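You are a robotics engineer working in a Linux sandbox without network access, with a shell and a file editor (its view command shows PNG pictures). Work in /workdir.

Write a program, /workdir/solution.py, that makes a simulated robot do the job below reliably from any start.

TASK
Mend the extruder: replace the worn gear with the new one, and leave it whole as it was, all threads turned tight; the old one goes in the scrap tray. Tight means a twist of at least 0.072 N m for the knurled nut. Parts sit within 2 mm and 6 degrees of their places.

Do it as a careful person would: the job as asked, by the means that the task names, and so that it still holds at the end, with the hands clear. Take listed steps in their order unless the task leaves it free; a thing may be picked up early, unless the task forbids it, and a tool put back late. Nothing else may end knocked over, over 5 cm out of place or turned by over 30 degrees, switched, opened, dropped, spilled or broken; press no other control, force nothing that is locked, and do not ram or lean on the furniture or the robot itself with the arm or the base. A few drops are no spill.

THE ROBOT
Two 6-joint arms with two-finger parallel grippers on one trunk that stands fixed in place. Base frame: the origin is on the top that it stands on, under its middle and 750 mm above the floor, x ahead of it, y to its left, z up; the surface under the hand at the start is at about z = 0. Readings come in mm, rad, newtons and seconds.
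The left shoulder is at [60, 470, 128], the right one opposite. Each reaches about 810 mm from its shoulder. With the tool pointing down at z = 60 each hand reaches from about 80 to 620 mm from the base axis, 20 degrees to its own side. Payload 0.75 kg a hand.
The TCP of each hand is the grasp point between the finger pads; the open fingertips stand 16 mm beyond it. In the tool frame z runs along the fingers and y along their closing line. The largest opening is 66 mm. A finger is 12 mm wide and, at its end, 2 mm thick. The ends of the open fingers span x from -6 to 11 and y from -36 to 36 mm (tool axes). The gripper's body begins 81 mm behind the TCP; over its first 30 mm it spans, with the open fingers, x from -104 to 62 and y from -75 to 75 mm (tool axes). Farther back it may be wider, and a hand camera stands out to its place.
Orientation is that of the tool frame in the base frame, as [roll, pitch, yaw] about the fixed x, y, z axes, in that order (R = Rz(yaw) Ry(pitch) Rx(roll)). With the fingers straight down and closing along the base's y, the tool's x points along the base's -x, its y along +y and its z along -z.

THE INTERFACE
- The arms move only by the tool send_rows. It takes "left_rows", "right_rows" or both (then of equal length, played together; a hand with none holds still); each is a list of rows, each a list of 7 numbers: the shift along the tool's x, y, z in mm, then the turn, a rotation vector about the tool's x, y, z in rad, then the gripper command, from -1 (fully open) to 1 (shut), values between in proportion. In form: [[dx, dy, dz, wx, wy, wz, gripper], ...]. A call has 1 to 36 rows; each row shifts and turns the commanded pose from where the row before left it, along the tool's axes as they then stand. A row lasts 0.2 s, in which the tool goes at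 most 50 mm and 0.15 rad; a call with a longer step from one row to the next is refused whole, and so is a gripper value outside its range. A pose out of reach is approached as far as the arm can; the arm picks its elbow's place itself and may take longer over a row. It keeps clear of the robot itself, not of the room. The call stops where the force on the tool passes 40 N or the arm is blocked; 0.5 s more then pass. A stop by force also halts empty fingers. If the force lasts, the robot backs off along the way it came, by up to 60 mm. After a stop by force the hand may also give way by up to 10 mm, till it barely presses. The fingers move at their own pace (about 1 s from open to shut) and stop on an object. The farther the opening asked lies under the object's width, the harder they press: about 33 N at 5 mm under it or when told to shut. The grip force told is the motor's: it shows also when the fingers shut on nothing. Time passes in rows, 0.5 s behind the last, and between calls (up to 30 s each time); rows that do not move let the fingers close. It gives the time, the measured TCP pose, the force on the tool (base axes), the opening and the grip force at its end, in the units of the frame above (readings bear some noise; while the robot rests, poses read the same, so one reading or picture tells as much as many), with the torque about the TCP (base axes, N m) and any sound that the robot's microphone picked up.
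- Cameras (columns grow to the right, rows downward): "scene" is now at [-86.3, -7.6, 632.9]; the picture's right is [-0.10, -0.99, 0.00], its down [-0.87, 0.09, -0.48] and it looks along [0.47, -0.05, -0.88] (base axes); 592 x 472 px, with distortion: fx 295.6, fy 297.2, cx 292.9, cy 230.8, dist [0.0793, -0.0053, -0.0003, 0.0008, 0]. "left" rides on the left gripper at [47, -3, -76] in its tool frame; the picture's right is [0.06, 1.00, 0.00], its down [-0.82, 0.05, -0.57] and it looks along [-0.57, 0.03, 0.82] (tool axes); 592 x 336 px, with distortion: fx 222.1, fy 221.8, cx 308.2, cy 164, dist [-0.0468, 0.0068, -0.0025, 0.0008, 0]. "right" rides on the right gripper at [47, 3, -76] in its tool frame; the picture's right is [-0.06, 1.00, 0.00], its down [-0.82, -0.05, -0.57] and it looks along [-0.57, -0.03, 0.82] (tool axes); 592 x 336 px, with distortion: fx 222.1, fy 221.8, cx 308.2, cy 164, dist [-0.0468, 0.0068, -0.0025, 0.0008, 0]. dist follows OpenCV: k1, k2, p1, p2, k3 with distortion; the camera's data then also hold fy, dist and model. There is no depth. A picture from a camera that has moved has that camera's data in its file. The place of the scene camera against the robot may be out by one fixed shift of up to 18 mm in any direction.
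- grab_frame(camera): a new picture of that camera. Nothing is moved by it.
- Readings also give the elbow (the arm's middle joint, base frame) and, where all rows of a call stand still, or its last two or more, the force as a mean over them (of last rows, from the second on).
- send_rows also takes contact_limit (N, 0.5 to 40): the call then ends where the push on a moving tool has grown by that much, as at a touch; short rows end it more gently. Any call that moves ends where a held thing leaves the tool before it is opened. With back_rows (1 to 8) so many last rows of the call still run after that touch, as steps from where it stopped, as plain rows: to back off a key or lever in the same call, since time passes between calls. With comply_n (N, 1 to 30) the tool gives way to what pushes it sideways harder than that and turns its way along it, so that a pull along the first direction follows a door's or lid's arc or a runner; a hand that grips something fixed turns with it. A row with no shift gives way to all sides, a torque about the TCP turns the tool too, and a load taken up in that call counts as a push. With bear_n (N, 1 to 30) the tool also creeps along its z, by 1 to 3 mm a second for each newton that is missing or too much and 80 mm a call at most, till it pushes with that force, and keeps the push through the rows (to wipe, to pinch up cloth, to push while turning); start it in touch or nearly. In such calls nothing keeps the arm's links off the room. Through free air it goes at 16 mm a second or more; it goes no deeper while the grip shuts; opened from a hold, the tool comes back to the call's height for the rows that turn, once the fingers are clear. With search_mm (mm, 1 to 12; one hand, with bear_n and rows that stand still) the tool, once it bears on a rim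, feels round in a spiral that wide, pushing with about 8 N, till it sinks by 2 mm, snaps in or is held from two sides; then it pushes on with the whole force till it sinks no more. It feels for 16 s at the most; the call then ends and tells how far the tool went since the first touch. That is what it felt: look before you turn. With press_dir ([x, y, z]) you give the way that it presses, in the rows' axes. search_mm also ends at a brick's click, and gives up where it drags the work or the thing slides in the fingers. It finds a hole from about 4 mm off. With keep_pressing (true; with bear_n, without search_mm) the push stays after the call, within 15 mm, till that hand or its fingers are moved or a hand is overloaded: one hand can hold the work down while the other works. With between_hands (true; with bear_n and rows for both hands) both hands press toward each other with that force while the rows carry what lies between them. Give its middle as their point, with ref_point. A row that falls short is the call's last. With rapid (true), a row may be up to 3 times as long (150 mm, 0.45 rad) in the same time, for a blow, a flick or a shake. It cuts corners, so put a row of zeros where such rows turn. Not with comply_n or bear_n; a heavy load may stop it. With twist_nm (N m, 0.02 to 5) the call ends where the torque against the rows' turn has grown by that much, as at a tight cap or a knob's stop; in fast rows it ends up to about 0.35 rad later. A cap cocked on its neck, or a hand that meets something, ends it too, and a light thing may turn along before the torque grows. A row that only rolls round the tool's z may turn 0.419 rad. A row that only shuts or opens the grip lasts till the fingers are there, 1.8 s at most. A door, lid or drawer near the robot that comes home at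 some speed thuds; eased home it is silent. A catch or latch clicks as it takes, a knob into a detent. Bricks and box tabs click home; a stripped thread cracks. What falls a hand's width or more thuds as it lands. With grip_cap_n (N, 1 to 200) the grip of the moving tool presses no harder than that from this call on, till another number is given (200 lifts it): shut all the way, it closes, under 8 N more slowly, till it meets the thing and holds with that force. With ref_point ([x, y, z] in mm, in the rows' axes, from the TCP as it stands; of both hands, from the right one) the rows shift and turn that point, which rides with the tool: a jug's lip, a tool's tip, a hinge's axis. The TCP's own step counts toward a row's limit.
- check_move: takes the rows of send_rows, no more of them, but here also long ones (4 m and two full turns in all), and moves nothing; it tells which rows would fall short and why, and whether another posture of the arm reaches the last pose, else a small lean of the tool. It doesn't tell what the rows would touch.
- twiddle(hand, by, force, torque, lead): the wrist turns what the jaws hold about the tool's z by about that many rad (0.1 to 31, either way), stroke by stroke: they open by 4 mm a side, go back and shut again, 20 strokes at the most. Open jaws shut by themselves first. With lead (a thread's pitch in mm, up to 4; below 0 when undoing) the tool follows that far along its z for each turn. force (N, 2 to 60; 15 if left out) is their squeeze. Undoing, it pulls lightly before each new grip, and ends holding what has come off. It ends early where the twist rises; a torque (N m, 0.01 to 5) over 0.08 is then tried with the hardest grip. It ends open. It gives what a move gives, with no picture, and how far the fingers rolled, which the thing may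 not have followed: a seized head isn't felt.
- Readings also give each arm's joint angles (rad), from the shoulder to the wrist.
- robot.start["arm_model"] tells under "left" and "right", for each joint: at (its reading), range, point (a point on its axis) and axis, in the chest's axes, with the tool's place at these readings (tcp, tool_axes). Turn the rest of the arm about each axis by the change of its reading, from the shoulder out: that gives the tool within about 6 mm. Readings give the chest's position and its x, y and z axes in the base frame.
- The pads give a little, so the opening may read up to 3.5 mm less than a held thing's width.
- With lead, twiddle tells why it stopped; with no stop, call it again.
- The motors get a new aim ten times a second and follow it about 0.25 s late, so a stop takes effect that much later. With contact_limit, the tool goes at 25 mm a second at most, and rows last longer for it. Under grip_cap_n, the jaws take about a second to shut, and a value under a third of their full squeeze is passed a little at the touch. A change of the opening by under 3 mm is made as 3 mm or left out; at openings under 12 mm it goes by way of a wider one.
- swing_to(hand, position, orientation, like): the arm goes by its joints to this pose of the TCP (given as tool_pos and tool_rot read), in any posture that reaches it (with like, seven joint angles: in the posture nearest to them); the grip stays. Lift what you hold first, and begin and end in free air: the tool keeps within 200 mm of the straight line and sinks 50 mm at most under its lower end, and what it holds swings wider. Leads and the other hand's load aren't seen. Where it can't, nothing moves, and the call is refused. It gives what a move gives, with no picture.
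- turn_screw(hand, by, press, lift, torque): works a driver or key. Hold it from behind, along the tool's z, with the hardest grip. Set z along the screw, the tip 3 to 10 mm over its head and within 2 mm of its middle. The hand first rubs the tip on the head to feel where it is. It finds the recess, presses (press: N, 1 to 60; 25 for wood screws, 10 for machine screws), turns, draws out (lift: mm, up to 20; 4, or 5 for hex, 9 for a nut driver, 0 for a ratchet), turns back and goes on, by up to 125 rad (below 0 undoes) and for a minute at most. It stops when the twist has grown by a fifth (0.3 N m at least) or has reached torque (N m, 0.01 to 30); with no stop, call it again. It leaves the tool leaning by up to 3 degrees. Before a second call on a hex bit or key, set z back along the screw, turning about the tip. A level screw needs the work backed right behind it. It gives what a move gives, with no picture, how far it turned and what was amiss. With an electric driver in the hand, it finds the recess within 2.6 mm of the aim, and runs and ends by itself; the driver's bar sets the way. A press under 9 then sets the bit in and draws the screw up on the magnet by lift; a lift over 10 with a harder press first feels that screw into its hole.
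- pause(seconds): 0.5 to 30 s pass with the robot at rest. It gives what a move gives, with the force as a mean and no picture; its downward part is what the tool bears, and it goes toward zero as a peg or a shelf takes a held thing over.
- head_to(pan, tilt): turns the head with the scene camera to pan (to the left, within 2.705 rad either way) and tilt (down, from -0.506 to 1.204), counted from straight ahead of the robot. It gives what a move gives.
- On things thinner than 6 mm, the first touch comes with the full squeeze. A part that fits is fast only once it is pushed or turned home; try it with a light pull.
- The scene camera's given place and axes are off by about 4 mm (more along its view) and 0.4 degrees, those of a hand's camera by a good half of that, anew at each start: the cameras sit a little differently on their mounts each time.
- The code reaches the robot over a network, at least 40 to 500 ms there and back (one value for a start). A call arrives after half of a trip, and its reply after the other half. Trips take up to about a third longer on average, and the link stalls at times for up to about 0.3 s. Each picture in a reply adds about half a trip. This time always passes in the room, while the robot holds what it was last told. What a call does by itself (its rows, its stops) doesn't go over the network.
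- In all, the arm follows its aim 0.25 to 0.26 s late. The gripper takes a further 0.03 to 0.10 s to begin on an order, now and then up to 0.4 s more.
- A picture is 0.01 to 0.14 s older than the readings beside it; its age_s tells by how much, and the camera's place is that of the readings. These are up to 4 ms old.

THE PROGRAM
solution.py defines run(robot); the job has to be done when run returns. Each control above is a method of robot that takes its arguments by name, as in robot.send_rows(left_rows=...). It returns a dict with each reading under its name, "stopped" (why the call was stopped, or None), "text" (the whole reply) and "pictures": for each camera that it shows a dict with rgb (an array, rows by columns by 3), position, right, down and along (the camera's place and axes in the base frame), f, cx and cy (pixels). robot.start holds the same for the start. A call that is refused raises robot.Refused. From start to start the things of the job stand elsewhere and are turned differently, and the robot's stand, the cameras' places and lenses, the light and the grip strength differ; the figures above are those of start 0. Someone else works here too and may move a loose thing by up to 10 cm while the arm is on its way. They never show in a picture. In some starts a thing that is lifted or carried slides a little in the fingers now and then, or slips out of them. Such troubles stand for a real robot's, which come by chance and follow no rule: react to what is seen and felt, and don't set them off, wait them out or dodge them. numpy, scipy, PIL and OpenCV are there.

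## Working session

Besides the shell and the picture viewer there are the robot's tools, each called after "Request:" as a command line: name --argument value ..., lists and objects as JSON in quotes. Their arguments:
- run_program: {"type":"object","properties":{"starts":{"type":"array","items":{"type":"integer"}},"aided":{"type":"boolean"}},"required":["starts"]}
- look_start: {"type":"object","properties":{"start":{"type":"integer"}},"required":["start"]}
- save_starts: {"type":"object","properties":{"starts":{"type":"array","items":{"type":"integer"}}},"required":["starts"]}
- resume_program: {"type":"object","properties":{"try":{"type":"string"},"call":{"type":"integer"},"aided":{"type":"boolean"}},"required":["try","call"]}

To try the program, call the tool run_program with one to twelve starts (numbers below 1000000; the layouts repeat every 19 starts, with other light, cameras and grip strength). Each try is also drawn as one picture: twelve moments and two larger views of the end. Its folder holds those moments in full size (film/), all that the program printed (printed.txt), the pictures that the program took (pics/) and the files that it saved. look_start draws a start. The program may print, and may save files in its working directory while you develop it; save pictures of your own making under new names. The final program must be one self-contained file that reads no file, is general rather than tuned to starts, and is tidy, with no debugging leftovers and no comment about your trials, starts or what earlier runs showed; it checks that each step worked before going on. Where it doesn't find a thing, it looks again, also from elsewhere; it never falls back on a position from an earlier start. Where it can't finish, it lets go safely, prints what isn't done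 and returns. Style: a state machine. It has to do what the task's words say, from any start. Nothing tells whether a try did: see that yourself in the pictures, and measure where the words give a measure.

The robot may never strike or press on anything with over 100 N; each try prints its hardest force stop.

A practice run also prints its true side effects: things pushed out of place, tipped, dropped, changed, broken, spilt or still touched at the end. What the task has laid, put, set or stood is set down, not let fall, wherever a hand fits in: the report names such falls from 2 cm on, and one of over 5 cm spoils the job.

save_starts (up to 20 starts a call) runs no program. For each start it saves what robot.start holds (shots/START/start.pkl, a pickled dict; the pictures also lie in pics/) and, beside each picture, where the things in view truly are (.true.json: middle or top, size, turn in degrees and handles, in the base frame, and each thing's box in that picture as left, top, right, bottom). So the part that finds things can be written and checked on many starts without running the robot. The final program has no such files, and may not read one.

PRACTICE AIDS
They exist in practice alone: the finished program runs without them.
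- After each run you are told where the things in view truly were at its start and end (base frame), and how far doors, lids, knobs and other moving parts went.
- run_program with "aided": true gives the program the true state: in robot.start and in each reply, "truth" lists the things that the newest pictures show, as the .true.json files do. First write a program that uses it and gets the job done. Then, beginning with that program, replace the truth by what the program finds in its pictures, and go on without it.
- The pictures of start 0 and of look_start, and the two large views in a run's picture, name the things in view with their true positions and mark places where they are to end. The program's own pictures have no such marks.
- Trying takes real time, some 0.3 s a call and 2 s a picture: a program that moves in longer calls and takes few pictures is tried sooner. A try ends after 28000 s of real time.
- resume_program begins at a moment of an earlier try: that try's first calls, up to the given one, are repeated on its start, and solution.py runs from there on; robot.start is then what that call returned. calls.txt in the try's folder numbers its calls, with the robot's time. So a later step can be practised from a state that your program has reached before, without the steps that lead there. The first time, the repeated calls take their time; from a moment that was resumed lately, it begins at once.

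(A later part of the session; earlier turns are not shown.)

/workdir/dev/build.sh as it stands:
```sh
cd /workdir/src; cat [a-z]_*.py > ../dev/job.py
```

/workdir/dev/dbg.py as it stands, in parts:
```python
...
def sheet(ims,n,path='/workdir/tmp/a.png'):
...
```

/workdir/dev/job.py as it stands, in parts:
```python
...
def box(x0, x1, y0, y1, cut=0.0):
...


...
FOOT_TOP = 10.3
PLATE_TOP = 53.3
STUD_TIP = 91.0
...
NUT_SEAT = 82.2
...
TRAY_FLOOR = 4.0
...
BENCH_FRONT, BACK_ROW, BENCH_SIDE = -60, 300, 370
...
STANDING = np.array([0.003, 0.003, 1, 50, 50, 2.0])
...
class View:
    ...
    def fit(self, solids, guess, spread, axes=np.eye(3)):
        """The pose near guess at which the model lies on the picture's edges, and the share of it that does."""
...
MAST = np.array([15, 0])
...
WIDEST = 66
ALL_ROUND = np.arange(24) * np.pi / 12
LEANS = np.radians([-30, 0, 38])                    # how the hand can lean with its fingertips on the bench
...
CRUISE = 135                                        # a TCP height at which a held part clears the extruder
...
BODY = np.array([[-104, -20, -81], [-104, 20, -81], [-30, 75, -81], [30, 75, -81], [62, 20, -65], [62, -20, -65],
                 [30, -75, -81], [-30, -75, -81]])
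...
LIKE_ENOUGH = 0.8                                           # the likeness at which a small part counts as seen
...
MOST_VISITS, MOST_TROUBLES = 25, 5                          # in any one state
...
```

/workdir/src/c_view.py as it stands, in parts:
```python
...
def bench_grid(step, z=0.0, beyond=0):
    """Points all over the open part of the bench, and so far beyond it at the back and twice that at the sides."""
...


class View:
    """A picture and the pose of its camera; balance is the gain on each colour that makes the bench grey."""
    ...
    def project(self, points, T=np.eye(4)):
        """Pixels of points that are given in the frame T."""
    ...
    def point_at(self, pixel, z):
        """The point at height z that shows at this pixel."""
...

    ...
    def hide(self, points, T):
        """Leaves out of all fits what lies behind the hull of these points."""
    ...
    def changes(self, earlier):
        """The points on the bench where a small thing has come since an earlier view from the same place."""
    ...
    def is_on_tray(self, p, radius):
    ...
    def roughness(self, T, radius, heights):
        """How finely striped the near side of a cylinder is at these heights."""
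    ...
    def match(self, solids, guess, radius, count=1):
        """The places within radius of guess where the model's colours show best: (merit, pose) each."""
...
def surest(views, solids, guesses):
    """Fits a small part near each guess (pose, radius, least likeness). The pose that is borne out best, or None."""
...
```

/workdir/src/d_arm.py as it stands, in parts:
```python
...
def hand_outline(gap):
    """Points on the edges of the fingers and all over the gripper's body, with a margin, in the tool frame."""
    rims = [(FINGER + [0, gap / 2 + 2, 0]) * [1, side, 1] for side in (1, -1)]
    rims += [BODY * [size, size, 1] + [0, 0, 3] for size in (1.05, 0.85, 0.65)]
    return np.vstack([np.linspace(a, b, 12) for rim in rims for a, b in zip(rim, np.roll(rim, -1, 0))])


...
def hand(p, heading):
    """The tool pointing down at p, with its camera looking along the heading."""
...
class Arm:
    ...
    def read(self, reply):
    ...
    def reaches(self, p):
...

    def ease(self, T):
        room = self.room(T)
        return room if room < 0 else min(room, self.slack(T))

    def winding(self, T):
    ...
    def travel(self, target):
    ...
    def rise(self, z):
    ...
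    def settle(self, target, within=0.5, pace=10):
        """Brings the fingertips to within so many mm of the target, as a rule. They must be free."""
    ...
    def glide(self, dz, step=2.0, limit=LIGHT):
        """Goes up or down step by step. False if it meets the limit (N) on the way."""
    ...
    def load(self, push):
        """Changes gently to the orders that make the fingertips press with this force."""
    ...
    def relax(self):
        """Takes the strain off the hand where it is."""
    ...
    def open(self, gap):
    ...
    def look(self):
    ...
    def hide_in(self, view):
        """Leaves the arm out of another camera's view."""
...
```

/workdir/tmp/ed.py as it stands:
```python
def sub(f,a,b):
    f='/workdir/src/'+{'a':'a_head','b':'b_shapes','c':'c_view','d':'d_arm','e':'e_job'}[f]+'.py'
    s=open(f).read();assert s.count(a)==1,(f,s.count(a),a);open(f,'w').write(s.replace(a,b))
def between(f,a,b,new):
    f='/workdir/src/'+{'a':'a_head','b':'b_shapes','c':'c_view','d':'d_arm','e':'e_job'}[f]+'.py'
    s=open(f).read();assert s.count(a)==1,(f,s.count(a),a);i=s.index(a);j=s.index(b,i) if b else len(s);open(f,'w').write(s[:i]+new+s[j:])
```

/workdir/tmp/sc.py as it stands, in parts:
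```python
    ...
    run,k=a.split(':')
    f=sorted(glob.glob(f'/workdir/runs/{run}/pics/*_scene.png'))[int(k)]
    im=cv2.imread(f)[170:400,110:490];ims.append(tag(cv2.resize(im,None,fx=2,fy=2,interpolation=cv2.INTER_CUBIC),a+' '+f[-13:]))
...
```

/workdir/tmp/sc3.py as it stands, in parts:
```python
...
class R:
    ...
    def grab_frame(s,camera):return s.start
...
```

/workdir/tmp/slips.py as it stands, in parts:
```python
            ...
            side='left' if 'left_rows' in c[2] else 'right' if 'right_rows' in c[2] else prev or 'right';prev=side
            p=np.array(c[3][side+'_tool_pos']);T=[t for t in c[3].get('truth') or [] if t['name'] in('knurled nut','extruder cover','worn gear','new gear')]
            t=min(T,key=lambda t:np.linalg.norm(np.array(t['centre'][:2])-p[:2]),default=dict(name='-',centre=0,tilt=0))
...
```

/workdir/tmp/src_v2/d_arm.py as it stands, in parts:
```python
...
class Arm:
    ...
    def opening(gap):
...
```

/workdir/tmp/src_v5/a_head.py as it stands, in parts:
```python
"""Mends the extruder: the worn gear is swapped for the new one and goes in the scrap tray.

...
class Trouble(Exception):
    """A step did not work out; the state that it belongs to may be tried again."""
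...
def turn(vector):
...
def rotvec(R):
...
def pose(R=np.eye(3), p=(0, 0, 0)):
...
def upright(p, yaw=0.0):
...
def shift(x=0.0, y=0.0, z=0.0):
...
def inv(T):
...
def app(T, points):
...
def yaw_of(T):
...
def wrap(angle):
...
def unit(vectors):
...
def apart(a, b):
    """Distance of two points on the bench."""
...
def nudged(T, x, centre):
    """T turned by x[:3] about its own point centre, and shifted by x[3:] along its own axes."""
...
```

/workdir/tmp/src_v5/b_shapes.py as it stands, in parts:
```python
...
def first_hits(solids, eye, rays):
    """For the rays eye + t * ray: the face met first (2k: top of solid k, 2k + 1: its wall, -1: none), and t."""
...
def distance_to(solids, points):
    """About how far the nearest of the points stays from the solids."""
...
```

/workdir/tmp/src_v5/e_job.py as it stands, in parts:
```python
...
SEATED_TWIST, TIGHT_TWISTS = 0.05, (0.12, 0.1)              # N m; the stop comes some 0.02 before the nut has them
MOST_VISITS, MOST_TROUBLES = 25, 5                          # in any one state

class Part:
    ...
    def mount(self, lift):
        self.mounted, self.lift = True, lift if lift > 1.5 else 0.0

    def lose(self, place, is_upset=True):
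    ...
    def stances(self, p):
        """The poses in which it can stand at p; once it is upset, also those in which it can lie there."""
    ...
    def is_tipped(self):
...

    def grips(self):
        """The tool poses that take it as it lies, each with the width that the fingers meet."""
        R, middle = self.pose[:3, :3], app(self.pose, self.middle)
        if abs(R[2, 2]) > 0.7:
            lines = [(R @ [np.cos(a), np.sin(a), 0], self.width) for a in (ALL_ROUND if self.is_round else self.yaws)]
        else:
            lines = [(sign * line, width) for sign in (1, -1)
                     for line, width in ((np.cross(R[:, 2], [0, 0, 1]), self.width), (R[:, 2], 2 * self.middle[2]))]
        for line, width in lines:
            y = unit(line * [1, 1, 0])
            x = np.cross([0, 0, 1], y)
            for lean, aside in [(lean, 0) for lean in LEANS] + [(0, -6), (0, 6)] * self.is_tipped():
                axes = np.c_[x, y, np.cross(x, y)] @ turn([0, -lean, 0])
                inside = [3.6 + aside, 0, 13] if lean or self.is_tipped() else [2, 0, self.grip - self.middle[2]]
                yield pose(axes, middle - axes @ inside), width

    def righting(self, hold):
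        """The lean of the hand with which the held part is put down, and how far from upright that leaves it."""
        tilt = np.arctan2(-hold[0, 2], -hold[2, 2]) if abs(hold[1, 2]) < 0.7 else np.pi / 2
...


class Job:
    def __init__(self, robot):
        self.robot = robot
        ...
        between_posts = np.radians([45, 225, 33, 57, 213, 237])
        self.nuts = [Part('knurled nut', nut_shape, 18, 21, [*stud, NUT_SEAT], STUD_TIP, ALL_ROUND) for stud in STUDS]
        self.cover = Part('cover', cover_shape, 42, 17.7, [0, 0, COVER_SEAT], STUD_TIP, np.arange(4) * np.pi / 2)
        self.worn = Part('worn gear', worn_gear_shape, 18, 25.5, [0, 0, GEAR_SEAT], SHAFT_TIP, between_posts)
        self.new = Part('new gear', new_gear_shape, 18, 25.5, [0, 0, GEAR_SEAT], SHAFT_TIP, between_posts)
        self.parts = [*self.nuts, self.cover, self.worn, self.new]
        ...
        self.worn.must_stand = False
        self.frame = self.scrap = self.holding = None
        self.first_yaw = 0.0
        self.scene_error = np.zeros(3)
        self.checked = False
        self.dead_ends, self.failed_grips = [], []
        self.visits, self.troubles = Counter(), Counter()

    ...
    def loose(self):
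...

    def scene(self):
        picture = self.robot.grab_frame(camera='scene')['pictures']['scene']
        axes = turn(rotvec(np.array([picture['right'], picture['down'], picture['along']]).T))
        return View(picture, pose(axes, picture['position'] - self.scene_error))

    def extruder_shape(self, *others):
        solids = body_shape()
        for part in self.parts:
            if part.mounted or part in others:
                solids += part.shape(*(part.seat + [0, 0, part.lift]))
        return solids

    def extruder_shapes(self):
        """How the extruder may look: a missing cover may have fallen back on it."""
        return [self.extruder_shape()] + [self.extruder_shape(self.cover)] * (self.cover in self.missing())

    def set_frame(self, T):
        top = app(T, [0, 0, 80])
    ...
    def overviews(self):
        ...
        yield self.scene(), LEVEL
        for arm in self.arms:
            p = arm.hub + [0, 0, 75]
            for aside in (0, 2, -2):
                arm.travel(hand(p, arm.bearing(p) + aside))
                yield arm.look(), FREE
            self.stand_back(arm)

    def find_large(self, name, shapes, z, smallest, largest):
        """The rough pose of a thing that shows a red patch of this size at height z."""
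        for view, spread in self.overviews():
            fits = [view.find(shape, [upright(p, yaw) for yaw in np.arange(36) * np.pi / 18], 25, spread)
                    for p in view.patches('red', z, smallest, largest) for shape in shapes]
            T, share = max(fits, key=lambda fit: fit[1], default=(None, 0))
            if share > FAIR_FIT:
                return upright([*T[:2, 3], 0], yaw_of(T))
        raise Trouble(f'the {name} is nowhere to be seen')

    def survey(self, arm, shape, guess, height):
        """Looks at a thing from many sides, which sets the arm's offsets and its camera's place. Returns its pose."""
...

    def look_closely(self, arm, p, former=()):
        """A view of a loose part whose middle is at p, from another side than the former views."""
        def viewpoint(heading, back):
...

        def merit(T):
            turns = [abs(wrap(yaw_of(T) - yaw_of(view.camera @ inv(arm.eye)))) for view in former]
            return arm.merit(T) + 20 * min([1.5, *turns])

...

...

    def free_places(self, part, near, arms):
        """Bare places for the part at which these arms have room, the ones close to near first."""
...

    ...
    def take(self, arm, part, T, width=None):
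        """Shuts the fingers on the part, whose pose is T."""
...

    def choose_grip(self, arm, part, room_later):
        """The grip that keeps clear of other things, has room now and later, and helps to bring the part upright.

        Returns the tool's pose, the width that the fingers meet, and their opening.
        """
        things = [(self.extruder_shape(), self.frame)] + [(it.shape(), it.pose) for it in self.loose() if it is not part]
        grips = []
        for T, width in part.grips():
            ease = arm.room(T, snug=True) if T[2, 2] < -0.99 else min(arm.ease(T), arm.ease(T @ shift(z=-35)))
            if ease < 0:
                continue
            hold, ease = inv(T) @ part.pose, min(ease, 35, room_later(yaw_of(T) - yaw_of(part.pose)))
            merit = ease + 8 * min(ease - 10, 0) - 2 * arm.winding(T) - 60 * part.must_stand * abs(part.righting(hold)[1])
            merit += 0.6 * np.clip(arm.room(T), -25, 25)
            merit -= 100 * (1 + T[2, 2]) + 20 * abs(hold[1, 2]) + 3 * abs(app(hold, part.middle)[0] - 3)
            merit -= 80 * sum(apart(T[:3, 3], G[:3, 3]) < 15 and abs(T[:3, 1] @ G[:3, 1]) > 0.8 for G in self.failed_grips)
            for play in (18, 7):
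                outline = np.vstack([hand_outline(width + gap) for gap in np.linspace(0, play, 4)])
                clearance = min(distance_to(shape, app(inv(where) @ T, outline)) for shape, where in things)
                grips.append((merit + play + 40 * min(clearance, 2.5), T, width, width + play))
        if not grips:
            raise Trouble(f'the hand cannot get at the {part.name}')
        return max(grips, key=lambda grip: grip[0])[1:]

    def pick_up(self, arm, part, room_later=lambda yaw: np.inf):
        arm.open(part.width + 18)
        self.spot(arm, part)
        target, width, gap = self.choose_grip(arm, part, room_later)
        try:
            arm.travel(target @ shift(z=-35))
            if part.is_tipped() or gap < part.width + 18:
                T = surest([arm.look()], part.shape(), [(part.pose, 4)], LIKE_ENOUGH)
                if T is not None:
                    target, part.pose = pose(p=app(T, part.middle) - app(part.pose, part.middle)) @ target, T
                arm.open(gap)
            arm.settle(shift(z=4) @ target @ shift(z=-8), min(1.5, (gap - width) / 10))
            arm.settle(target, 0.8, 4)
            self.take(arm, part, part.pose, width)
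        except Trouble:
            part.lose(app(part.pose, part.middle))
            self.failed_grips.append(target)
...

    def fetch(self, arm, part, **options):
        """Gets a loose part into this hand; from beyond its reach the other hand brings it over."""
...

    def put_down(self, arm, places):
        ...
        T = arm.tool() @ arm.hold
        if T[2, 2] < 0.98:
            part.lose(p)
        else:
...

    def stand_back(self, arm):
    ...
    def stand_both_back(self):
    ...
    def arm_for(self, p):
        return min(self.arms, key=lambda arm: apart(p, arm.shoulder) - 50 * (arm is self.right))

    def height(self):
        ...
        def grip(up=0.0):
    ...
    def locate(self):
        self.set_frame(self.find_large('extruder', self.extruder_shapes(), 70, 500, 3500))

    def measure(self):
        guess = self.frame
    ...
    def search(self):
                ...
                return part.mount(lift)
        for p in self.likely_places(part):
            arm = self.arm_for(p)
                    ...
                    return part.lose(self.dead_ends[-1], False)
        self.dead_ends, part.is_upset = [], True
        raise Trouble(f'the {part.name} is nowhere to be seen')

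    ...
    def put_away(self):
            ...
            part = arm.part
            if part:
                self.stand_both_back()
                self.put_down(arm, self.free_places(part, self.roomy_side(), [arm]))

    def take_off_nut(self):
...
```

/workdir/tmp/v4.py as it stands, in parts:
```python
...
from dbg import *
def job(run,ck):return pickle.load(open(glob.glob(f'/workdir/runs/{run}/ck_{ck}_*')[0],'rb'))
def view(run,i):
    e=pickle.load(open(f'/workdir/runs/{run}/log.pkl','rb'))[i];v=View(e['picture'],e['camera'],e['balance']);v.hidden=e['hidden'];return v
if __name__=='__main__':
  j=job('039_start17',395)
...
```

```bash
cd /workdir/tmp; cat > e42.py <<'EOF'
from ed import *
sub('e',"MOST_VISITS, MOST_TROUBLES = 25, 5 ","MOST_VISITS, MOST_TROUBLES = 30, 8 ")
sub('e',"""        self.mounted, self.lift = True, lift if lift > 1.5 else 0.0
""","""        self.mounted, self.is_upset, self.lift = True, False, lift if lift > 1.5 else 0.0
""")
between('e',"    def grips(self):","    def righting","""    def floor(self, T):
        \"\"\"The height of what it rests on in the pose T.\"\"\"
        return min(app(T, solid.corners)[:, 2].min() for solid in self.shape())

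    def is_taken_low(self, T):
        \"\"\"True if the fingers, in the tool pose T, take it from right down on what it rests on.\"\"\"
        return T[2, 2] > -0.99 or self.is_tipped() or not self.is_round

    def grips(self):
        \"\"\"The tool poses that take it as it lies, each with the width that the fingers meet.\"\"\"
        R, middle = self.pose[:3, :3], app(self.pose, self.middle)
        height = middle[2] - self.floor(self.pose)
        if abs(R[2, 2]) > 0.7:
            lines = [(R @ [np.cos(a), np.sin(a), 0], self.width) for a in (ALL_ROUND if self.is_round else self.yaws)]
        else:
            lines = [(sign * line, width) for sign in (1, -1)
                     for line, width in ((np.cross(R[:, 2], [0, 0, 1]), self.width), (R[:, 2], 2 * self.middle[2]))]
        for line, width in lines:
            y = unit(line * [1, 1, 0])
            x = np.cross([0, 0, 1], y)
            for lean, aside in [(lean, 0) for lean in LEANS] + [(0, -6), (0, 6)] * self.is_tipped():
                axes = np.c_[x, y, np.cross(x, y)] @ turn([0, -lean, 0])
                inside = [2, 0, self.grip - self.middle[2]]
                if self.is_taken_low(axes):
                    inside = [3.6 + aside, 0, 16 - (height - 5 * abs(np.sin(lean))) / np.cos(lean)]
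                yield pose(axes, middle - axes @ inside), width

""")
sub('e',"""        self.frame = self.scrap = self.holding = None
""","""        self.frame = self.scrap = self.holding = self.first_view = None
""")
sub('e',"self.dead_ends, self.failed_grips = [], []","self.changes, self.dead_ends, self.failed_grips = [], [], []")
between('e',"    def scene(self):","    def extruder_shape(","""    def scene(self):
        picture = self.robot.grab_frame(camera='scene')['pictures']['scene']
        axes = turn(rotvec(np.array([picture['right'], picture['down'], picture['along']]).T))
        view = View(picture, pose(axes, picture['position'] - self.scene_error))
        for arm in self.arms:
            arm.hide_in(view)
        return view

    def bench_view(self):
        \"\"\"The scene with the hands stood back and the extruder left out.\"\"\"
        self.stand_both_back()
        view = self.scene()
        for solid in self.extruder_shape(*self.parts):
            view.hide(solid.corners * [1.1, 1.1, 1], self.frame)
        return view

""")
sub('e',"p = arm.hub + [0, 0, 75]","p = np.array([LANE, 230 * arm.sign, 230])")
between('e',"    def look_closely(self","    def free_places","""    def viewpoint(self, arm, p, z, former=()):
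        \"\"\"The tool pose at height z that shows p best, from another side than the former views. None if none does.\"\"\"
        shape, choices = self.extruder_shape(), []
        for heading in ALL_ROUND:
            for back in range(0, 161, 20):
                T = hand([*p[:2], z], heading) @ shift(x=back)
                T[2, 3] = max(z, CRUISE) if apart(T[:3, 3], self.frame[:3, 3]) < 80 else z
                if arm.reaches(T[:3, 3]) and arm.room(T) > 5:
                    eye, aim = app(inv(self.frame), [(T @ arm.eye)[:3, 3], p])
                    is_hidden = first_hits(shape, eye, (aim - eye)[None])[1][0] < 0.95
                    turns = [abs(wrap(heading - yaw_of(view.camera @ inv(arm.eye)) - np.pi)) for view in former]
                    choices.append((arm.merit(T) - back + 40 * min([1.5, *turns]) - 100 * is_hidden, T))
                    break
        return max(choices, key=lambda choice: choice[0], default=(0, None))[1]

    def look_closely(self, arm, p, former=()):
        \"\"\"A view of a loose part whose middle is at p.\"\"\"
        T = self.viewpoint(arm, p, p[2] + 50, former)
        if T is None:
            raise Trouble(f'the {arm.side} hand has no room for a look')
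        arm.travel(T)
        return arm.look()

    def spot(self, arm, part):
        \"\"\"Looks at a loose part from close by, and notes its pose.\"\"\"
        misses = []
        for _ in range(4):
            p = app(part.pose, part.middle)
            view = self.look_closely(arm, p, misses)
            T = surest([view], part.shape(), [(part.pose, 6, LIKE_ENOUGH - 0.2), (part.pose, 25, LIKE_ENOUGH - 0.08)])
            if T is not None:
                part.pose = T
                if apart(app(T, part.middle), p) < 6:
                    return
            elif misses:
                break
            else:
                misses.append(view)
        part.lose(p, False)
        raise Trouble(f'the {part.name} is not where it was')

    def likely_places(self, part):
        \"\"\"Where a missing part may be: where the scene has changed, where it was, where its colour is, anywhere.\"\"\"
        def nearest(places):
            return sorted(places, key=lambda p: apart(p, self.frame[:3, 3] if part.place is None else part.place))

        view = self.bench_view()
        self.changes = view.changes(self.first_view)
        blobs = view.match(part.shape()[:1], upright([120, 0, 0]), 400, 150)
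        coloured = list(filter(self.is_unclaimed, (app(T, part.middle) for merit, T in blobs if merit > 0.05)))[:8]
        if part.place is not None:
            yield from nearest(filter(self.is_unclaimed, self.changes))[:5]
            yield part.place
            yield from nearest(app(self.frame, np.c_[box(-55, 55, -45, 45), np.full(4, 9)]))
        yield from coloured
        yield from nearest(bench_grid(100).reshape(-1, 3) + [50, 20, 9])

    def has_changed(self, p):
        return any(apart(p, there) < 20 for there in self.changes)

    def is_unclaimed(self, p):
        \"\"\"True if p is on the open bench or at a change, nothing known is there, and it was no dead end twice.\"\"\"
        is_open = BENCH_FRONT < p[0] < BACK_ROW - 15 and abs(p[1]) < BENCH_SIDE and apart(p, MAST) > 55
        if not (is_open or self.has_changed(p)) or sum(apart(p, there) < 10 for there in self.dead_ends) > 1:
            return False
        things = [(self.extruder_shape(), self.frame, 1)] + [(part.shape(), part.pose, 4) for part in self.loose()]
        return all(distance_to(shape, app(inv(T), [p])) > margin for shape, T, margin in things)

    def leads(self, view, part, near):
        \"\"\"Where the part may stand, and how far off: on the extruder, at the place itself, where its colour shows.\"\"\"
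        def floor(p):
            is_on_foot = (np.abs(app(inv(self.frame), p)[:2]) < [45, 35]).all()
            return FOOT_TOP if is_on_foot else TRAY_FLOOR * view.is_on_tray(p, 0.8 * part.width)

        near = near * [1, 1, 0]
        if part.is_upset and apart(near, self.frame[:3, 3]) < 70:
            top = STUD_TIP if part is self.cover else NUT_SEAT if self.cover.mounted else PLATE_TOP
            yield app(self.frame, [0, 0, top]), 28
        if self.is_unclaimed(near + [0, 0, floor(near)] + part.middle):
            yield near + [0, 0, floor(near)], 25
        for merit, T in view.match(part.shape()[:1], upright(near), 100, 4):
            p = view.point_at(view.project(app(T, part.middle)), floor(T[:3, 3]) + part.middle[2])
            if merit > 0.15 and self.is_unclaimed(p):
                yield p - part.middle, 13

    def recognise(self, views, part, leads):
        \"\"\"The pose in which the part shows at one of the leads, however it lies. None if it does not.\"\"\"
        guesses = [(T, radius, LIKE_ENOUGH - 0.12 * self.has_changed(p)) for p, radius in leads for T in part.stances(p)]
        T = surest(views, part.shape(), guesses)
        return T if T is not None and self.is_unclaimed(app(T, part.middle)) else None

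    def identify(self, part, T):
        \"\"\"Looks from close by, if need be from several sides, whether the part is at about T, and how it lies.\"\"\"
        p, views = app(T, part.middle), []
        arm = self.arm_for(p)
        for count in (3,) if part.is_upset else (1, 3):
            while len(views) < count:
                views.append(self.look_closely(arm, p, views))
            part.pose = self.recognise(views, part, [(np.r_[p[:2], part.floor(T)], 10)])
            if part.pose is not None:
                break
        if part is self.new and part.is_upset and part.pose is not None:
            shape = part.shape()
            fits = [view.fit(shape, part.pose, STANDING)[0] for view in views]
            teeth, hub = (np.prod([view.roughness(T, 8.8, np.arange(4) + z) for view, T in zip(views, fits)])
                          for z in (2, 12))
            if hub > teeth:
                part.pose = nudged(part.pose, np.array([np.pi, 0, 0, 0, 0, 0]), part.middle)

""")
between('e',"    def choose_grip(self","    def fetch(","""    def choose_grip(self, arm, part, room_later):
        \"\"\"The grip that keeps clear of other things, has room now and later, and helps to bring the part upright.

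        Returns the tool's pose, the width that the fingers meet, and their opening.
        \"\"\"
        things = [(it.shape(), it.pose) for it in self.loose() if it is not part] + [(self.extruder_shape(), self.frame)]
        grips = []
        for T, width in part.grips():
            ease = min(arm.ease(G, snug=True) for G in (T, T @ shift(z=-35)))
            if ease < 0:
                continue
            hold, ease = inv(T) @ part.pose, min(ease, 35, room_later(yaw_of(T) - yaw_of(part.pose)))
            merit = ease + 8 * min(ease - 10, 0) + 0.6 * np.clip(arm.room(T), -25, 25) - 2 * arm.winding(T)
            merit -= 60 * part.must_stand * abs(part.righting(hold)[1])
            merit -= (100 if part.is_tipped() else 800) * (1 + T[2, 2])
            merit -= 20 * abs(hold[1, 2]) + 3 * abs(app(hold, part.middle)[0] - 3)
            merit -= 80 * sum(apart(T[:3, 3], G[:3, 3]) < 15 and abs(T[:3, 1] @ G[:3, 1]) > 0.8 for G in self.failed_grips)
            for play in (18, 7):
                outline = np.vstack([hand_outline(width + gap) for gap in np.linspace(0, play, 4)])
                clearance = min(distance_to(shape, app(inv(where) @ T, outline)) for shape, where in things)
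                grips.append((merit + play + 40 * min(clearance, 2.5), T, width, width + play))
        if not grips:
            raise Trouble(f'the hand cannot get at the {part.name}')
        return max(grips, key=lambda grip: grip[0])[1:]

    def pick_up(self, arm, part, room_later=lambda yaw: np.inf):
        arm.open(part.width + 18)
        self.spot(arm, part)
        target, width, gap = self.choose_grip(arm, part, room_later)
        try:
            arm.open(gap)
            arm.travel(target @ shift(z=-35))
            if part.is_tipped() or gap < part.width + 18:
                T = surest([arm.look()], part.shape(), [(part.pose, 4, LIKE_ENOUGH)])
                if T is not None:
                    target, part.pose = pose(p=app(T, part.middle) - app(part.pose, part.middle)) @ target, T
            above = shift(z=6 * part.is_taken_low(target)) @ target
            arm.settle(above @ shift(z=-14), min(1.5, (gap - width) / 10))
            arm.settle(above, 0.8, 4)
            if part.is_taken_low(target):
                arm.glide(-9, 1.5)
                arm.relax()
            self.take(arm, part, part.pose, width)
        except Trouble:
            part.lose(app(part.pose, part.middle))
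            self.failed_grips.append(target)
            if arm.gap < 5:
                self.dead_ends.append(part.place)
            raise
        arm.rise(target[2, 3] + 25)

""")
sub('e',"        if T[2, 2] < 0.98:\n","        if T[2, 2] < 0.98 or part.is_upset:\n")
sub('e',"""        return min(self.arms, key=lambda arm: apart(p, arm.shoulder) - 50 * (arm is self.right))
""","""        \"\"\"The arm that is nearer to p. The other one stands back.\"\"\"
        arm = min(self.arms, key=lambda arm: apart(p, arm.shoulder) - 50 * (arm is self.right))
        self.stand_back(arm.other)
        return arm
""")
sub('e',"""        self.set_frame(self.find_large('extruder', self.extruder_shapes(), 70, 500, 3500))
""","""        self.set_frame(self.find_large('extruder', self.extruder_shapes(), 70, 500, 3500))
        self.first_view = self.first_view or self.bench_view()
""")
between('e',"        for p in self.likely_places(part):","        self.dead_ends, part.is_upset","""        for arm in self.arms:
            arm.open(WIDEST)
        for p in self.likely_places(part):
            arm = self.arm_for(p)
            lookout = self.viewpoint(arm, p, CRUISE)
            if lookout is None:
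                continue
            arm.travel(lookout)
            view = arm.look()
            T = self.recognise([view], part, self.leads(view, part, p))
            if T is not None:
                self.identify(part, T)
                if part.pose is not None:
                    return
                self.dead_ends.append(app(T, part.middle))
                if part.place is None:
                    return part.lose(self.dead_ends[-1], False)
""")
sub('e',"""            if part:
                self.stand_both_back()
""","""            if part:
                part.is_upset = True
                self.stand_both_back()
""")
sub('d',"""    def ease(self, T):
        room = self.room(T)
""","""    def ease(self, T, snug=False):
        room = self.room(T, snug)
""")
sub('d',"""    rims += [BODY * [size, size, 1] + [0, 0, 3] for size in (1.05, 0.85, 0.65)]
""","""    rims += [BODY * [size, size, 1] + [0, 0, z] for size, z in ((0.65, 3), (0.85, 3), (1.05, 3), (1, -30), (1, -60))]
""")
EOF
python3 e42.py; cd ..; sh dev/build.sh; cd tmp; python3 smoke.py; grep -n "yaw_of" ../src/a_head.py; python3 -c "
from v4 import *
print(yaw_of(hand([0,0,0],0.5)))"
```

```text
undefined set()
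attrs set()
unused {'run', '__init__', 'moment'}
long lines [709, 710, 896, 1082, 1195, 1221, 1326, 1353, 1382, 1393, 1601]
56:def yaw_of(T):
0.5
```

```bash
cd /workdir/tmp; python3 - <<'EOF'
from ed import *
sub('e',"yaw_of(view.camera @ inv(arm.eye)) - np.pi))","yaw_of(view.camera @ inv(arm.eye))))")
EOF
cd ..; sh dev/build.sh; cd tmp; cat ../runs/041_start54/pics/377_scene.json | head -c 900; echo; ls ../runs/041_start54/pics | head -30 | tr '\n' ' '; grep -n "scene" ../runs/041_start54/calls.txt | head; python3 - <<'EOF'
import pickle
C=pickle.load(open('/workdir/runs/041_start54/calls.pkl','rb'))
print([(c[0],c[2]) for c in C if c[1]=='grab_frame' and c[2]['camera']=='scene'])
print(C[5][3].keys())
EOF
```

```text
{"position": [-89.6, -7.7, 630.1], "right": [-0.1081, -0.9941, 0.0], "down": [-0.8912, 0.0969, -0.4432], "along": [0.4406, -0.0479, -0.8964], "f": 213.9, "cx": 292.9, "cy": 230.8, "fy": 215.0, "dist": [0.0793, -0.0053, -0.0003, 0.0008, 0], "model": "radial", "age_s": 0.054}
000_left.json 000_left.png 000_right.json 000_right.png 000_scene.json 000_scene.png 006_scene.json 006_scene.png 009_right.json 009_right.png 013_right.json 013_right.png 017_right.json 017_right.png 020_right.json 020_right.png 024_right.json 024_right.png 028_right.json 028_right.png 031_right.json 031_right.png 035_right.json 035_right.png 038_scene.json 038_scene.png 041_left.json 041_left.png 045_left.json 045_left.png [(5, {'camera': 'scene'}), (31, {'camera': 'scene'}), (57, {'camera': 'scene'}), (86, {'camera': 'scene'}), (209, {'camera': 'scene'}), (333, {'camera': 'scene'}), (383, {'camera': 'scene'})]
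dict_keys(['stopped', 'text', 'time', 'left_tool_pos', 'left_tool_rot', 'left_contact_force', 'left_moment', 'left_finger_gap', 'left_finger_force', 'left_joint angles', 'left_elbow', 'right_tool_pos', 'right_tool_rot', 'right_contact_force', 'right_moment', 'right_finger_gap', 'right_finger_force', 'right_joint angles', 'right_elbow', "right joints allow a turn about the tool's z of", 'chest position', 'chest axes', 'head pan, tilt', 'truth'])
```

```bash
cd /workdir/tmp; cat > chg.py <<'EOF'
from v4 import *
import re
def scenes(run):
    d=f'/workdir/runs/{run}';C=pickle.load(open(d+'/calls.pkl','rb'))
    ns=[c[0] for c in C if c[1]=='grab_frame' and c[2]['camera']=='scene']
    files=sorted(glob.glob(d+'/pics/*_scene.png'))[1:]
    cks=sorted((int(f.split('ck_')[1].split('_')[0]),f) for f in glob.glob(d+'/ck_*'))
    for n,f in zip(ns,files):
        pic=json.load(open(f[:-4]+'.json'));pic['rgb']=cv2.imread(f)[...,::-1].copy()
        k=[c for c in cks if c[0]<n][-1] if n>6 else [c for c in cks if c[0]>=n][0]
        j=pickle.load(open(k[1],'rb'));j.changes=[];j.dead_ends=[]
        last=[c[3] for c in C[:n] if 'left_tool_pos' in c[3]][-1]
        for a in (j.left,j.right):a.shoulder=a.chain.points[1];a.read(last)
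        class Rb:
            def grab_frame(s,camera):return {'pictures':{'scene':pic}}
        j.robot=Rb();j.stand_both_back=lambda:None
        yield n,k[1].split('ck_')[1],j,j.bench_view(),C[n-1][3].get('truth')
if __name__=='__main__':
  for run in sys.argv[1:]:
    S=list(scenes(run));first=S[0][3]
    for n,ck,j,v,truth in S[1:]:
        ch=v.changes(first);things=[(t['name'],np.array(t['centre'])) for t in truth if 'centre' in t and t['name'] in('knurled nut','extruder cover','worn gear','new gear')]
        loose=[(nm,c) for nm,c in things if c[2]<30 and not(nm=='new gear' and c[2]>12 and c[1]>-20)]
        miss=[(nm[:5],c.astype(int).tolist()) for nm,c in loose if not any(apart(c,p)<(30 if 'cover' in nm else 16) for p in ch)]
        spur=[p[:2].astype(int).tolist() for p in ch if not any(apart(c,p)<(35 if 'cover' in nm else 16) for nm,c in loose)]
        if 'search' in ck or miss or len(spur)>2:print(run[-2:],n,ck[:-4],len(loose),'MISS',miss,'spur',spur,'ext',j.frame[:2,3].astype(int))
EOF
python3 chg.py 041_start5{0,1,2,3,4,5,6,7,8,9} 041_start6{0,1} 2>&1 | cut -c1-200
```

```text
50 57 55_search 0 MISS [] spur [] ext [ 207 -250]
50 644 642_rescue 0 MISS [] spur [[69, -303], [84, -234], [123, -162], [156, 21], [207, 192], [231, 33], [267, 0]] ext [ 202 -257]
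50 693 691_rescue 5 MISS [] spur [[108, -51], [195, -93], [213, 78], [225, -45], [231, 33]] ext [ 202 -257]
51 57 55_search 0 MISS [] spur [] ext [  70 -199]
51 198 192_search 1 MISS [] spur [] ext [  69 -200]
51 436 430_search 1 MISS [] spur [] ext [  70 -200]
52 57 55_search 0 MISS [] spur [] ext [ 158 -194]
52 197 195_take_off_nut 1 MISS [('knurl', [46, -250, 7])] spur [[150, -66], [150, -18], [150, 15], [195, 207], [201, 63], [237, -219], [237, -24], [240, 96], [246, 33], [249, -69]] ext [ 158 -194]
52 305 303_take_off_cover 2 MISS [('knurl', [46, -139, 7]), ('knurl', [46, -250, 7])] spur [[150, -66], [150, -18], [150, 15], [195, 207], [201, 63], [237, -219], [237, -24], [240, 96], [246, 33], [24
52 345 340_take_off_gear 3 MISS [('extru', [182, -320, 5]), ('knurl', [46, -139, 7])] spur [] ext [ 158 -194]
52 395 390_take_off_gear 3 MISS [('extru', [182, -320, 5])] spur [] ext [ 157 -193]
52 486 470_search 4 MISS [('worn ', [224, -96, 9])] spur [] ext [ 157 -194]
52 535 533_scrap_gear 4 MISS [('worn ', [224, -96, 9])] spur [] ext [ 157 -194]
52 659 657_scrap_gear 4 MISS [] spur [[147, 45], [150, -54], [150, -18], [150, 15], [195, 69], [243, 54], [246, -27], [246, 27]] ext [ 157 -194]
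52 766 751_search 4 MISS [('worn ', [201, 206, 13])] spur [[150, -51], [150, -15], [150, 15], [150, 48], [192, 63], [216, -90], [243, 57], [243, 90], [246, -27], [246, 30]] ext [ 157 -194]
52 1068 1052_search 2 MISS [('worn ', [201, 206, 13])] spur [[42, -141], [45, -252], [147, 81], [150, -66], [150, -18], [150, 15], [150, 48], [177, -330], [192, 60], [216, -90], [240, 93], [246, 30], 
52 1095 1093_rescue 2 MISS [] spur [[42, -141], [45, -252], [150, -66], [150, -18], [150, 15], [150, 45], [174, -318], [192, 60], [240, 96], [246, 30], [249, -69]] ext [ 159 -197]
53 57 55_search 0 MISS [] spur [[309, 249]] ext [ 230 -185]
53 611 595_search 5 MISS [] spur [[225, 45], [234, 153], [237, 231]] ext [ 229 -188]
53 626 624_rescue 5 MISS [] spur [[225, 45], [234, 153], [237, 228]] ext [ 228 -187]
53 643 641_rescue 5 MISS [] spur [[225, 45], [234, 153], [237, 228]] ext [ 228 -188]
53 672 657_search 5 MISS [] spur [[225, 45], [234, 153], [237, 231]] ext [ 229 -188]
53 692 690_rescue 5 MISS [] spur [[225, 45], [234, 153], [237, 231], [309, 264]] ext [ 229 -188]
53 723 721_rescue 5 MISS [] spur [[225, 45], [234, 153], [237, 228], [309, 264]] ext [ 228 -188]
53 760 744_search 5 MISS [] spur [[225, 45], [234, 153], [237, 228], [309, 264]] ext [ 229 -187]
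53 800 798_rescue 5 MISS [] spur [[225, 45], [234, 153], [237, 231]] ext [ 229 -187]
54 57 55_search 0 MISS [] spur [] ext [ 180 -196]
54 333 317_search 2 MISS [] spur [] ext [ 179 -196]
54 383 367_search 2 MISS [] spur [] ext [ 179 -197]
55 57 55_search 0 MISS [] spur [] ext [ 129 -241]
55 550 534_search 5 MISS [] spur [[219, -6]] ext [ 129 -240]
56 57 55_search 0 MISS [] spur [] ext [ 126 -176]
57 57 55_search 0 MISS [] spur [] ext [ 172 -231]
57 454 452_rescue 4 MISS [('worn ', [153, -165, 9])] spur [[171, -168], [231, -192], [249, -243], [291, -27]] ext [ 179 -222]
57 598 589_recover 4 MISS [] spur [[204, 33], [207, -144], [231, -195], [243, 12], [249, -246], [276, -141], [294, -27], [297, -78]] ext [ 180 -222]
57 761 759_rescue 0 MISS [] spur [[15, -174], [48, -276], [204, 33], [207, -144], [213, 135], [231, -195], [243, 12], [276, -141], [294, -27], [297, -78]] ext [ 183 -220]
57 800 798_rescue 0 MISS [] spur [[15, -174], [48, -276], [204, 33], [207, -144], [213, 135], [231, -195], [243, 12], [276, -141], [294, -27], [297, -75]] ext [ 183 -220]
57 842 840_rescue 0 MISS [] spur [[15, -174], [48, -276], [204, 33], [207, -144], [213, 135], [231, -195], [243, 12], [276, -141], [294, -27], [297, -75]] ext [ 183 -220]
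57 882 880_rescue 0 MISS [] spur [[15, -174], [48, -276], [204, -144], [204, 33], [213, 135], [231, -195], [243, 12], [276, -141], [294, -27], [297, -78]] ext [ 183 -219]
57 923 921_rescue 3 MISS [] spur [[204, 33], [207, -144], [231, -195], [243, 12], [276, -141], [294, -27], [297, -78]] ext [ 183 -219]
58 57 55_search 0 MISS [] spur [] ext [ 199 -209]
58 191 189_take_off_nut 1 MISS [('knurl', [77, -177, 7])] spur [[159, 414], [162, 57], [171, 12], [177, -15], [177, 78], [186, -69], [213, 174], [216, 48], [237, -90], [249, 90], [261, -258], [267, 30
58 307 305_take_off_cover 2 MISS [('knurl', [86, -265, 7])] spur [] ext [ 199 -209]
58 349 344_take_off_gear 3 MISS [('extru', [108, -115, 5])] spur [] ext [ 199 -209]
58 487 481_search 5 MISS [('new g', [149, 60, 9]), ('worn ', [214, 175, 13])] spur [[258, -198]] ext [ 200 -214]
58 547 545_rescue 5 MISS [('new g', [138, 72, 9])] spur [[144, 54], [216, 48], [258, -201]] ext [ 200 -214]
58 905 889_search 2 MISS [('knurl', [165, 415, 9])] spur [[75, -180], [84, -267], [108, -111], [135, 69], [162, -243], [171, 12], [177, -15], [180, 81], [186, -69], [216, 48], [237, -90], [249, 90], [
58 1136 1120_search 2 MISS [] spur [[162, 54], [171, 12], [174, 78], [177, -15], [186, -66], [216, 48], [237, -90], [249, 90], [267, 30], [279, 0], [285, -66]] ext [ 202 -215]
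59 57 55_search 0 MISS [] spur [] ext [ 187 -189]
60 57 55_search 0 MISS [] spur [] ext [ 249 -205]
60 626 620_search 5 MISS [] spur [[213, 129]] ext [ 244 -208]
60 710 704_search 5 MISS [] spur [[213, 129]] ext [ 243 -208]
61 57 55_search 0 MISS [] spur [] ext [  41 -230]
```

```bash
cd /workdir/tmp; cat > chg2.py <<'EOF'
from chg import *
ims=[]
for run,N in (('041_start52',197),('041_start52',486),('041_start58',487),('041_start57',454)):
    S=list(scenes(run));a=S[0][3];b=[s for s in S if s[0]==N][0][3]
    now,then=(np.log(cv2.GaussianBlur(np.float32(v.picture['rgb']),(0,0),1)+25) for v in (b,a))
    g=now-then-np.median(now-then,(0,1))
    print(a.picture['position'],b.picture['position'],a.picture['along'],b.picture['along'],a.picture['f'],b.picture['f'],cv2.phaseCorrelate(then.mean(2),now.mean(2)))
    d=np.uint8(np.clip(128+300*g,0,255))[...,::-1].copy();d[(a.hidden|b.hidden)>0]//=2
    ims+=[b.picture['rgb'][60:400,:,::-1],d[60:400]]
sheet(ims,2)
EOF
python3 chg2.py
```

```text
[-97.6, -7.3, 624.2] [-97.6, -7.3, 624.2] [0.3599, -0.0423, -0.932] [0.3599, -0.0423, -0.932] 264.4 264.4 ((0.0347570808824571, -0.005448412562458316), 0.6162049516042074)
[-97.6, -7.3, 624.2] [-97.6, -7.3, 624.2] [0.3599, -0.0423, -0.932] [0.3599, -0.0423, -0.932] 264.4 264.4 ((0.1102170244125773, 0.10809895468878494), 0.6516165748172336)
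[-84.0, 1.0, 634.7] [-84.0, 1.0, 634.7] [0.4973, 0.0065, -0.8676] [0.4973, 0.0065, -0.8676] 217.8 217.8 ((-0.04170938090243226, 0.19847139744658193), 0.8067276824315389)
[-97.1, 0.6, 624.3] [-97.1, 0.6, 624.3] [0.3623, 0.0033, -0.932] [0.3623, 0.0033, -0.932] 209.2 209.2 ((-0.02398756071806929, 0.060827456275404757), 0.5818099433051215)
```

View /workdir/tmp/a.png

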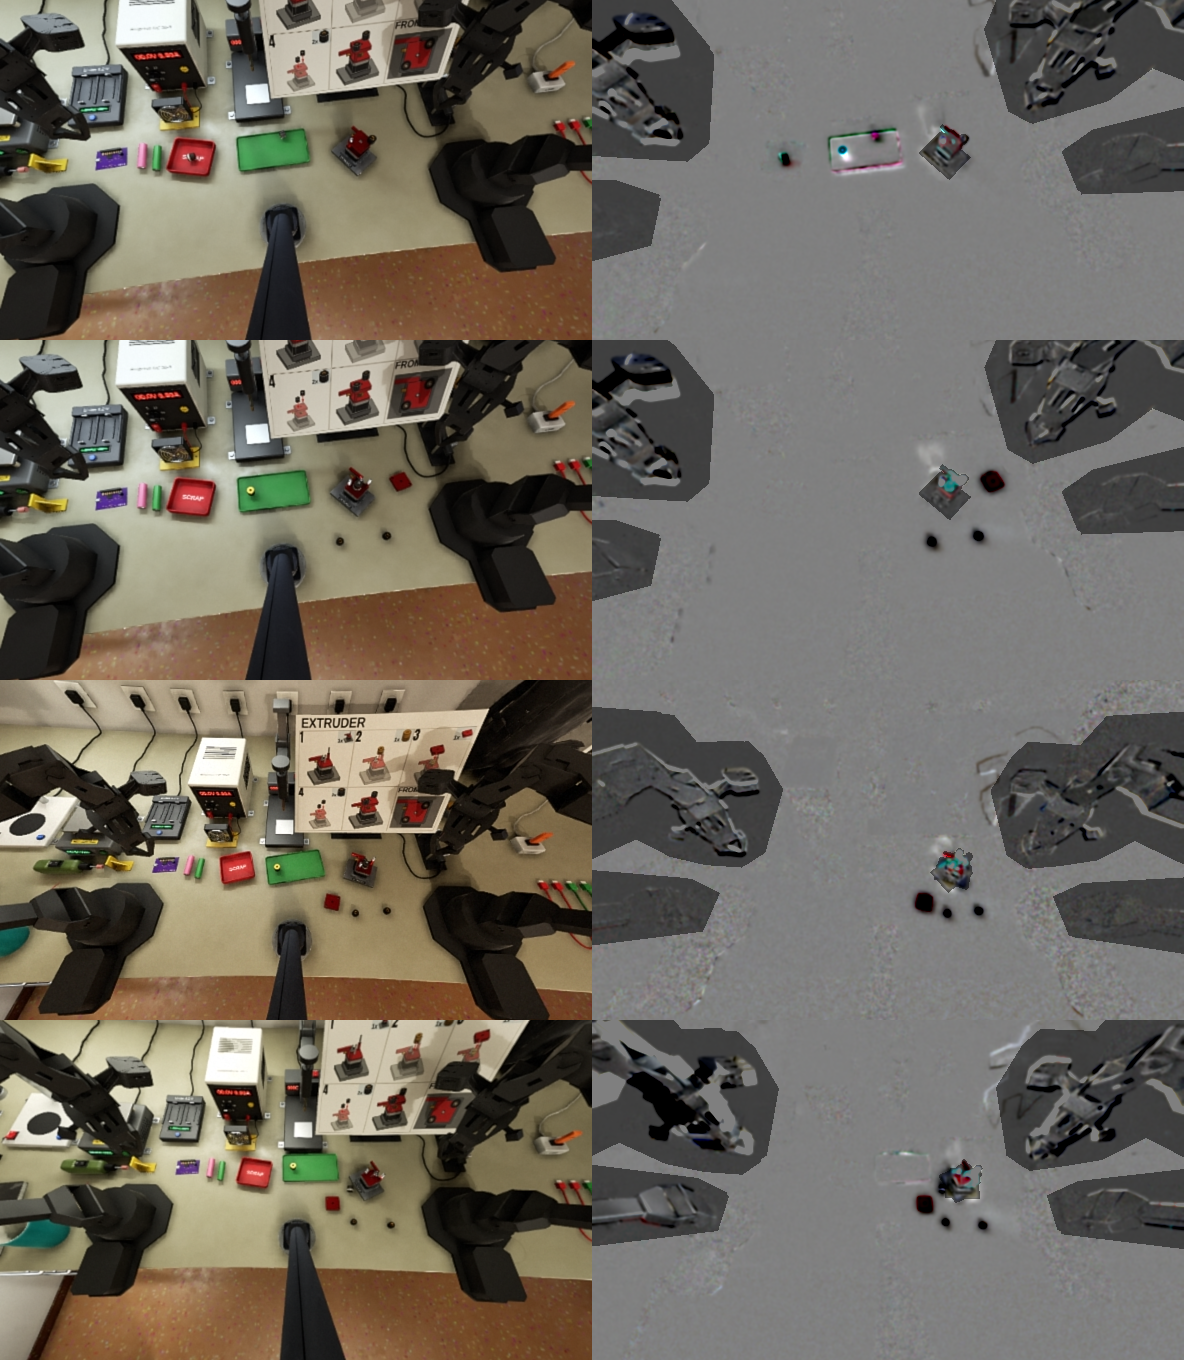

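```bash
cd /workdir/tmp; sed -i "s|files=sorted(glob.glob(d+'/pics/\*_scene.png'))\[1:\]|files=sorted(glob.glob(d+'/pics/*_scene.png'),key=lambda f:int(f.split('/')[-1].split('_')[0]))[1:]|" chg.py; python3 chg.py 041_start5{0,1,2,5,6,8,9} 2>&1 | cut -c1-200
```

```text
50 57 55_search 0 MISS [] spur [] ext [ 207 -250]
50 644 642_rescue 0 MISS [] spur [[69, -303], [84, -234], [123, -162], [156, 21], [207, 192], [231, 33], [267, 0]] ext [ 202 -257]
50 693 691_rescue 5 MISS [] spur [[108, -51], [195, -93], [213, 78], [225, -45], [231, 33]] ext [ 202 -257]
51 57 55_search 0 MISS [] spur [] ext [  70 -199]
51 198 192_search 1 MISS [] spur [] ext [  69 -200]
51 436 430_search 1 MISS [] spur [] ext [  70 -200]
52 57 55_search 0 MISS [] spur [] ext [ 158 -194]
52 486 470_search 4 MISS [] spur [[183, 96], [225, 96]] ext [ 157 -194]
52 577 575_scrap_gear 4 MISS [] spur [[147, 45], [150, -54], [150, -18], [150, 15], [195, 69], [243, 54], [246, -27], [246, 27]] ext [ 157 -194]
52 623 621_scrap_gear 4 MISS [] spur [[150, -51], [150, -15], [150, 15], [150, 48], [192, 63], [243, 57], [243, 90], [246, -27], [246, 30]] ext [ 157 -194]
52 659 657_scrap_gear 4 MISS [] spur [[147, 81], [150, -66], [150, -18], [150, 15], [150, 48], [192, 60], [240, 93], [246, -33], [246, 30], [246, 51]] ext [ 157 -194]
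52 766 751_search 4 MISS [] spur [[150, -66], [150, -18], [150, 15], [150, 45], [192, 60], [240, 96], [246, -30], [246, 30], [249, -69]] ext [ 157 -194]
52 1068 1052_search 2 MISS [] spur [[150, -66], [150, -18], [150, 15], [201, 63], [240, 96], [246, 33], [249, -69]] ext [ 160 -198]
52 1095 1093_rescue 2 MISS [] spur [[150, -66], [150, -18], [150, 15], [201, 63], [240, 96], [246, 33], [249, -69]] ext [ 159 -197]
55 57 55_search 0 MISS [] spur [] ext [ 129 -241]
55 550 534_search 5 MISS [] spur [[219, -6]] ext [ 129 -240]
56 57 55_search 0 MISS [] spur [] ext [ 126 -176]
58 57 55_search 0 MISS [] spur [] ext [ 199 -209]
58 487 481_search 5 MISS [] spur [[216, 48], [258, -201]] ext [ 200 -214]
58 547 545_rescue 5 MISS [] spur [[171, 12], [177, -15], [180, 81], [186, -69], [216, 48], [237, -90], [249, 90], [258, -201], [267, 30], [279, 0], [285, -66]] ext [ 200 -214]
58 905 889_search 2 MISS [] spur [[162, 54], [171, 12], [174, 78], [177, -15], [186, -66], [216, 48], [237, -90], [249, 90], [267, 30], [279, 0], [285, -66]] ext [ 203 -214]
58 1136 1120_search 2 MISS [] spur [[162, 57], [171, 12], [177, -15], [177, 78], [186, -69], [216, 48], [237, -90], [249, 90], [267, 30], [279, 0], [285, -66]] ext [ 202 -215]
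59 57 55_search 0 MISS [] spur [] ext [ 187 -189]
```

```bash
cd /workdir/tmp; python3 - <<'EOF'
from ed import *
between('e',"        blobs = view.match(part.shape()[:1], upright([120","    def has_changed","""        changed = nearest(filter(self.is_unclaimed, self.changes))
        blobs = view.match(part.shape()[:1], upright([120, 0, 0]), 400, 150)
        coloured = list(filter(self.is_unclaimed, (app(T, part.middle) for merit, T in blobs if merit > 0.05)))
        round_extruder = nearest(app(self.frame, np.c_[box(-55, 55, -45, 45), np.full(4, 9)]))
        first = [] if part.place is None else [*changed[:4], part.place, *round_extruder]
        return [*first, *coloured[:8], *changed, *nearest(bench_grid(100).reshape(-1, 3) + [50, 20, 9])]

""")
EOF
cd ..; sh dev/build.sh; awk 'length>120{print FILENAME":"FNR": "$0}' src/*.py
```

```text
src/d_arm.py:197:         first, steps = max(((first, steps) for steps in range(6, longest + 1) for first in range(len(headings) - steps)),
src/d_arm.py:198:                            key=lambda s: rooms[s[0]:s[0] + s[1] + 1].min() + 1.5 * s[1] - 0.1 * abs(s[0] + s[1] / 2 - 11))
src/d_arm.py:384:         view = View(self.robot.grab_frame(camera=self.side)['pictures'][self.side], self.tool() @ self.eye, self.balance)
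src/e_job.py:120:         layers = ([part for part in layer if part.mounted] for layer in (self.nuts, [self.cover], [self.worn, self.new]))
src/e_job.py:233:         fits = [fit for shape in shapes for fit in (view.fit(shape, guess, LEVEL), view.find(shape, [guess], 12, LEVEL))]
src/e_job.py:259:             view = self.inspect(lambda: hand(app(self.frame, [*part.seat[:2], part.seat[2] + 55]), heading) @ shift(x=8))
src/e_job.py:362:         guesses = [(T, radius, LIKE_ENOUGH - 0.12 * self.has_changed(p)) for p, radius in leads for T in part.stances(p)]
src/e_job.py:389:         cost = np.linalg.norm(grid[..., :2] - near[:2], axis=2) - np.minimum(room, 50) + 100 * on_tray * (len(arms) == 1)
src/e_job.py:418:         things = [(it.shape(), it.pose) for it in self.loose() if it is not part] + [(self.extruder_shape(), self.frame)]
src/e_job.py:429:             merit -= 80 * sum(apart(T[:3, 3], G[:3, 3]) < 15 and abs(T[:3, 1] @ G[:3, 1]) > 0.8 for G in self.failed_grips)
src/e_job.py:637:                 rooms = [min(self.right.room(self.at_seat(self.worn, yaw + angle)), 25) - k for k, yaw in enumerate(yaws)]
```

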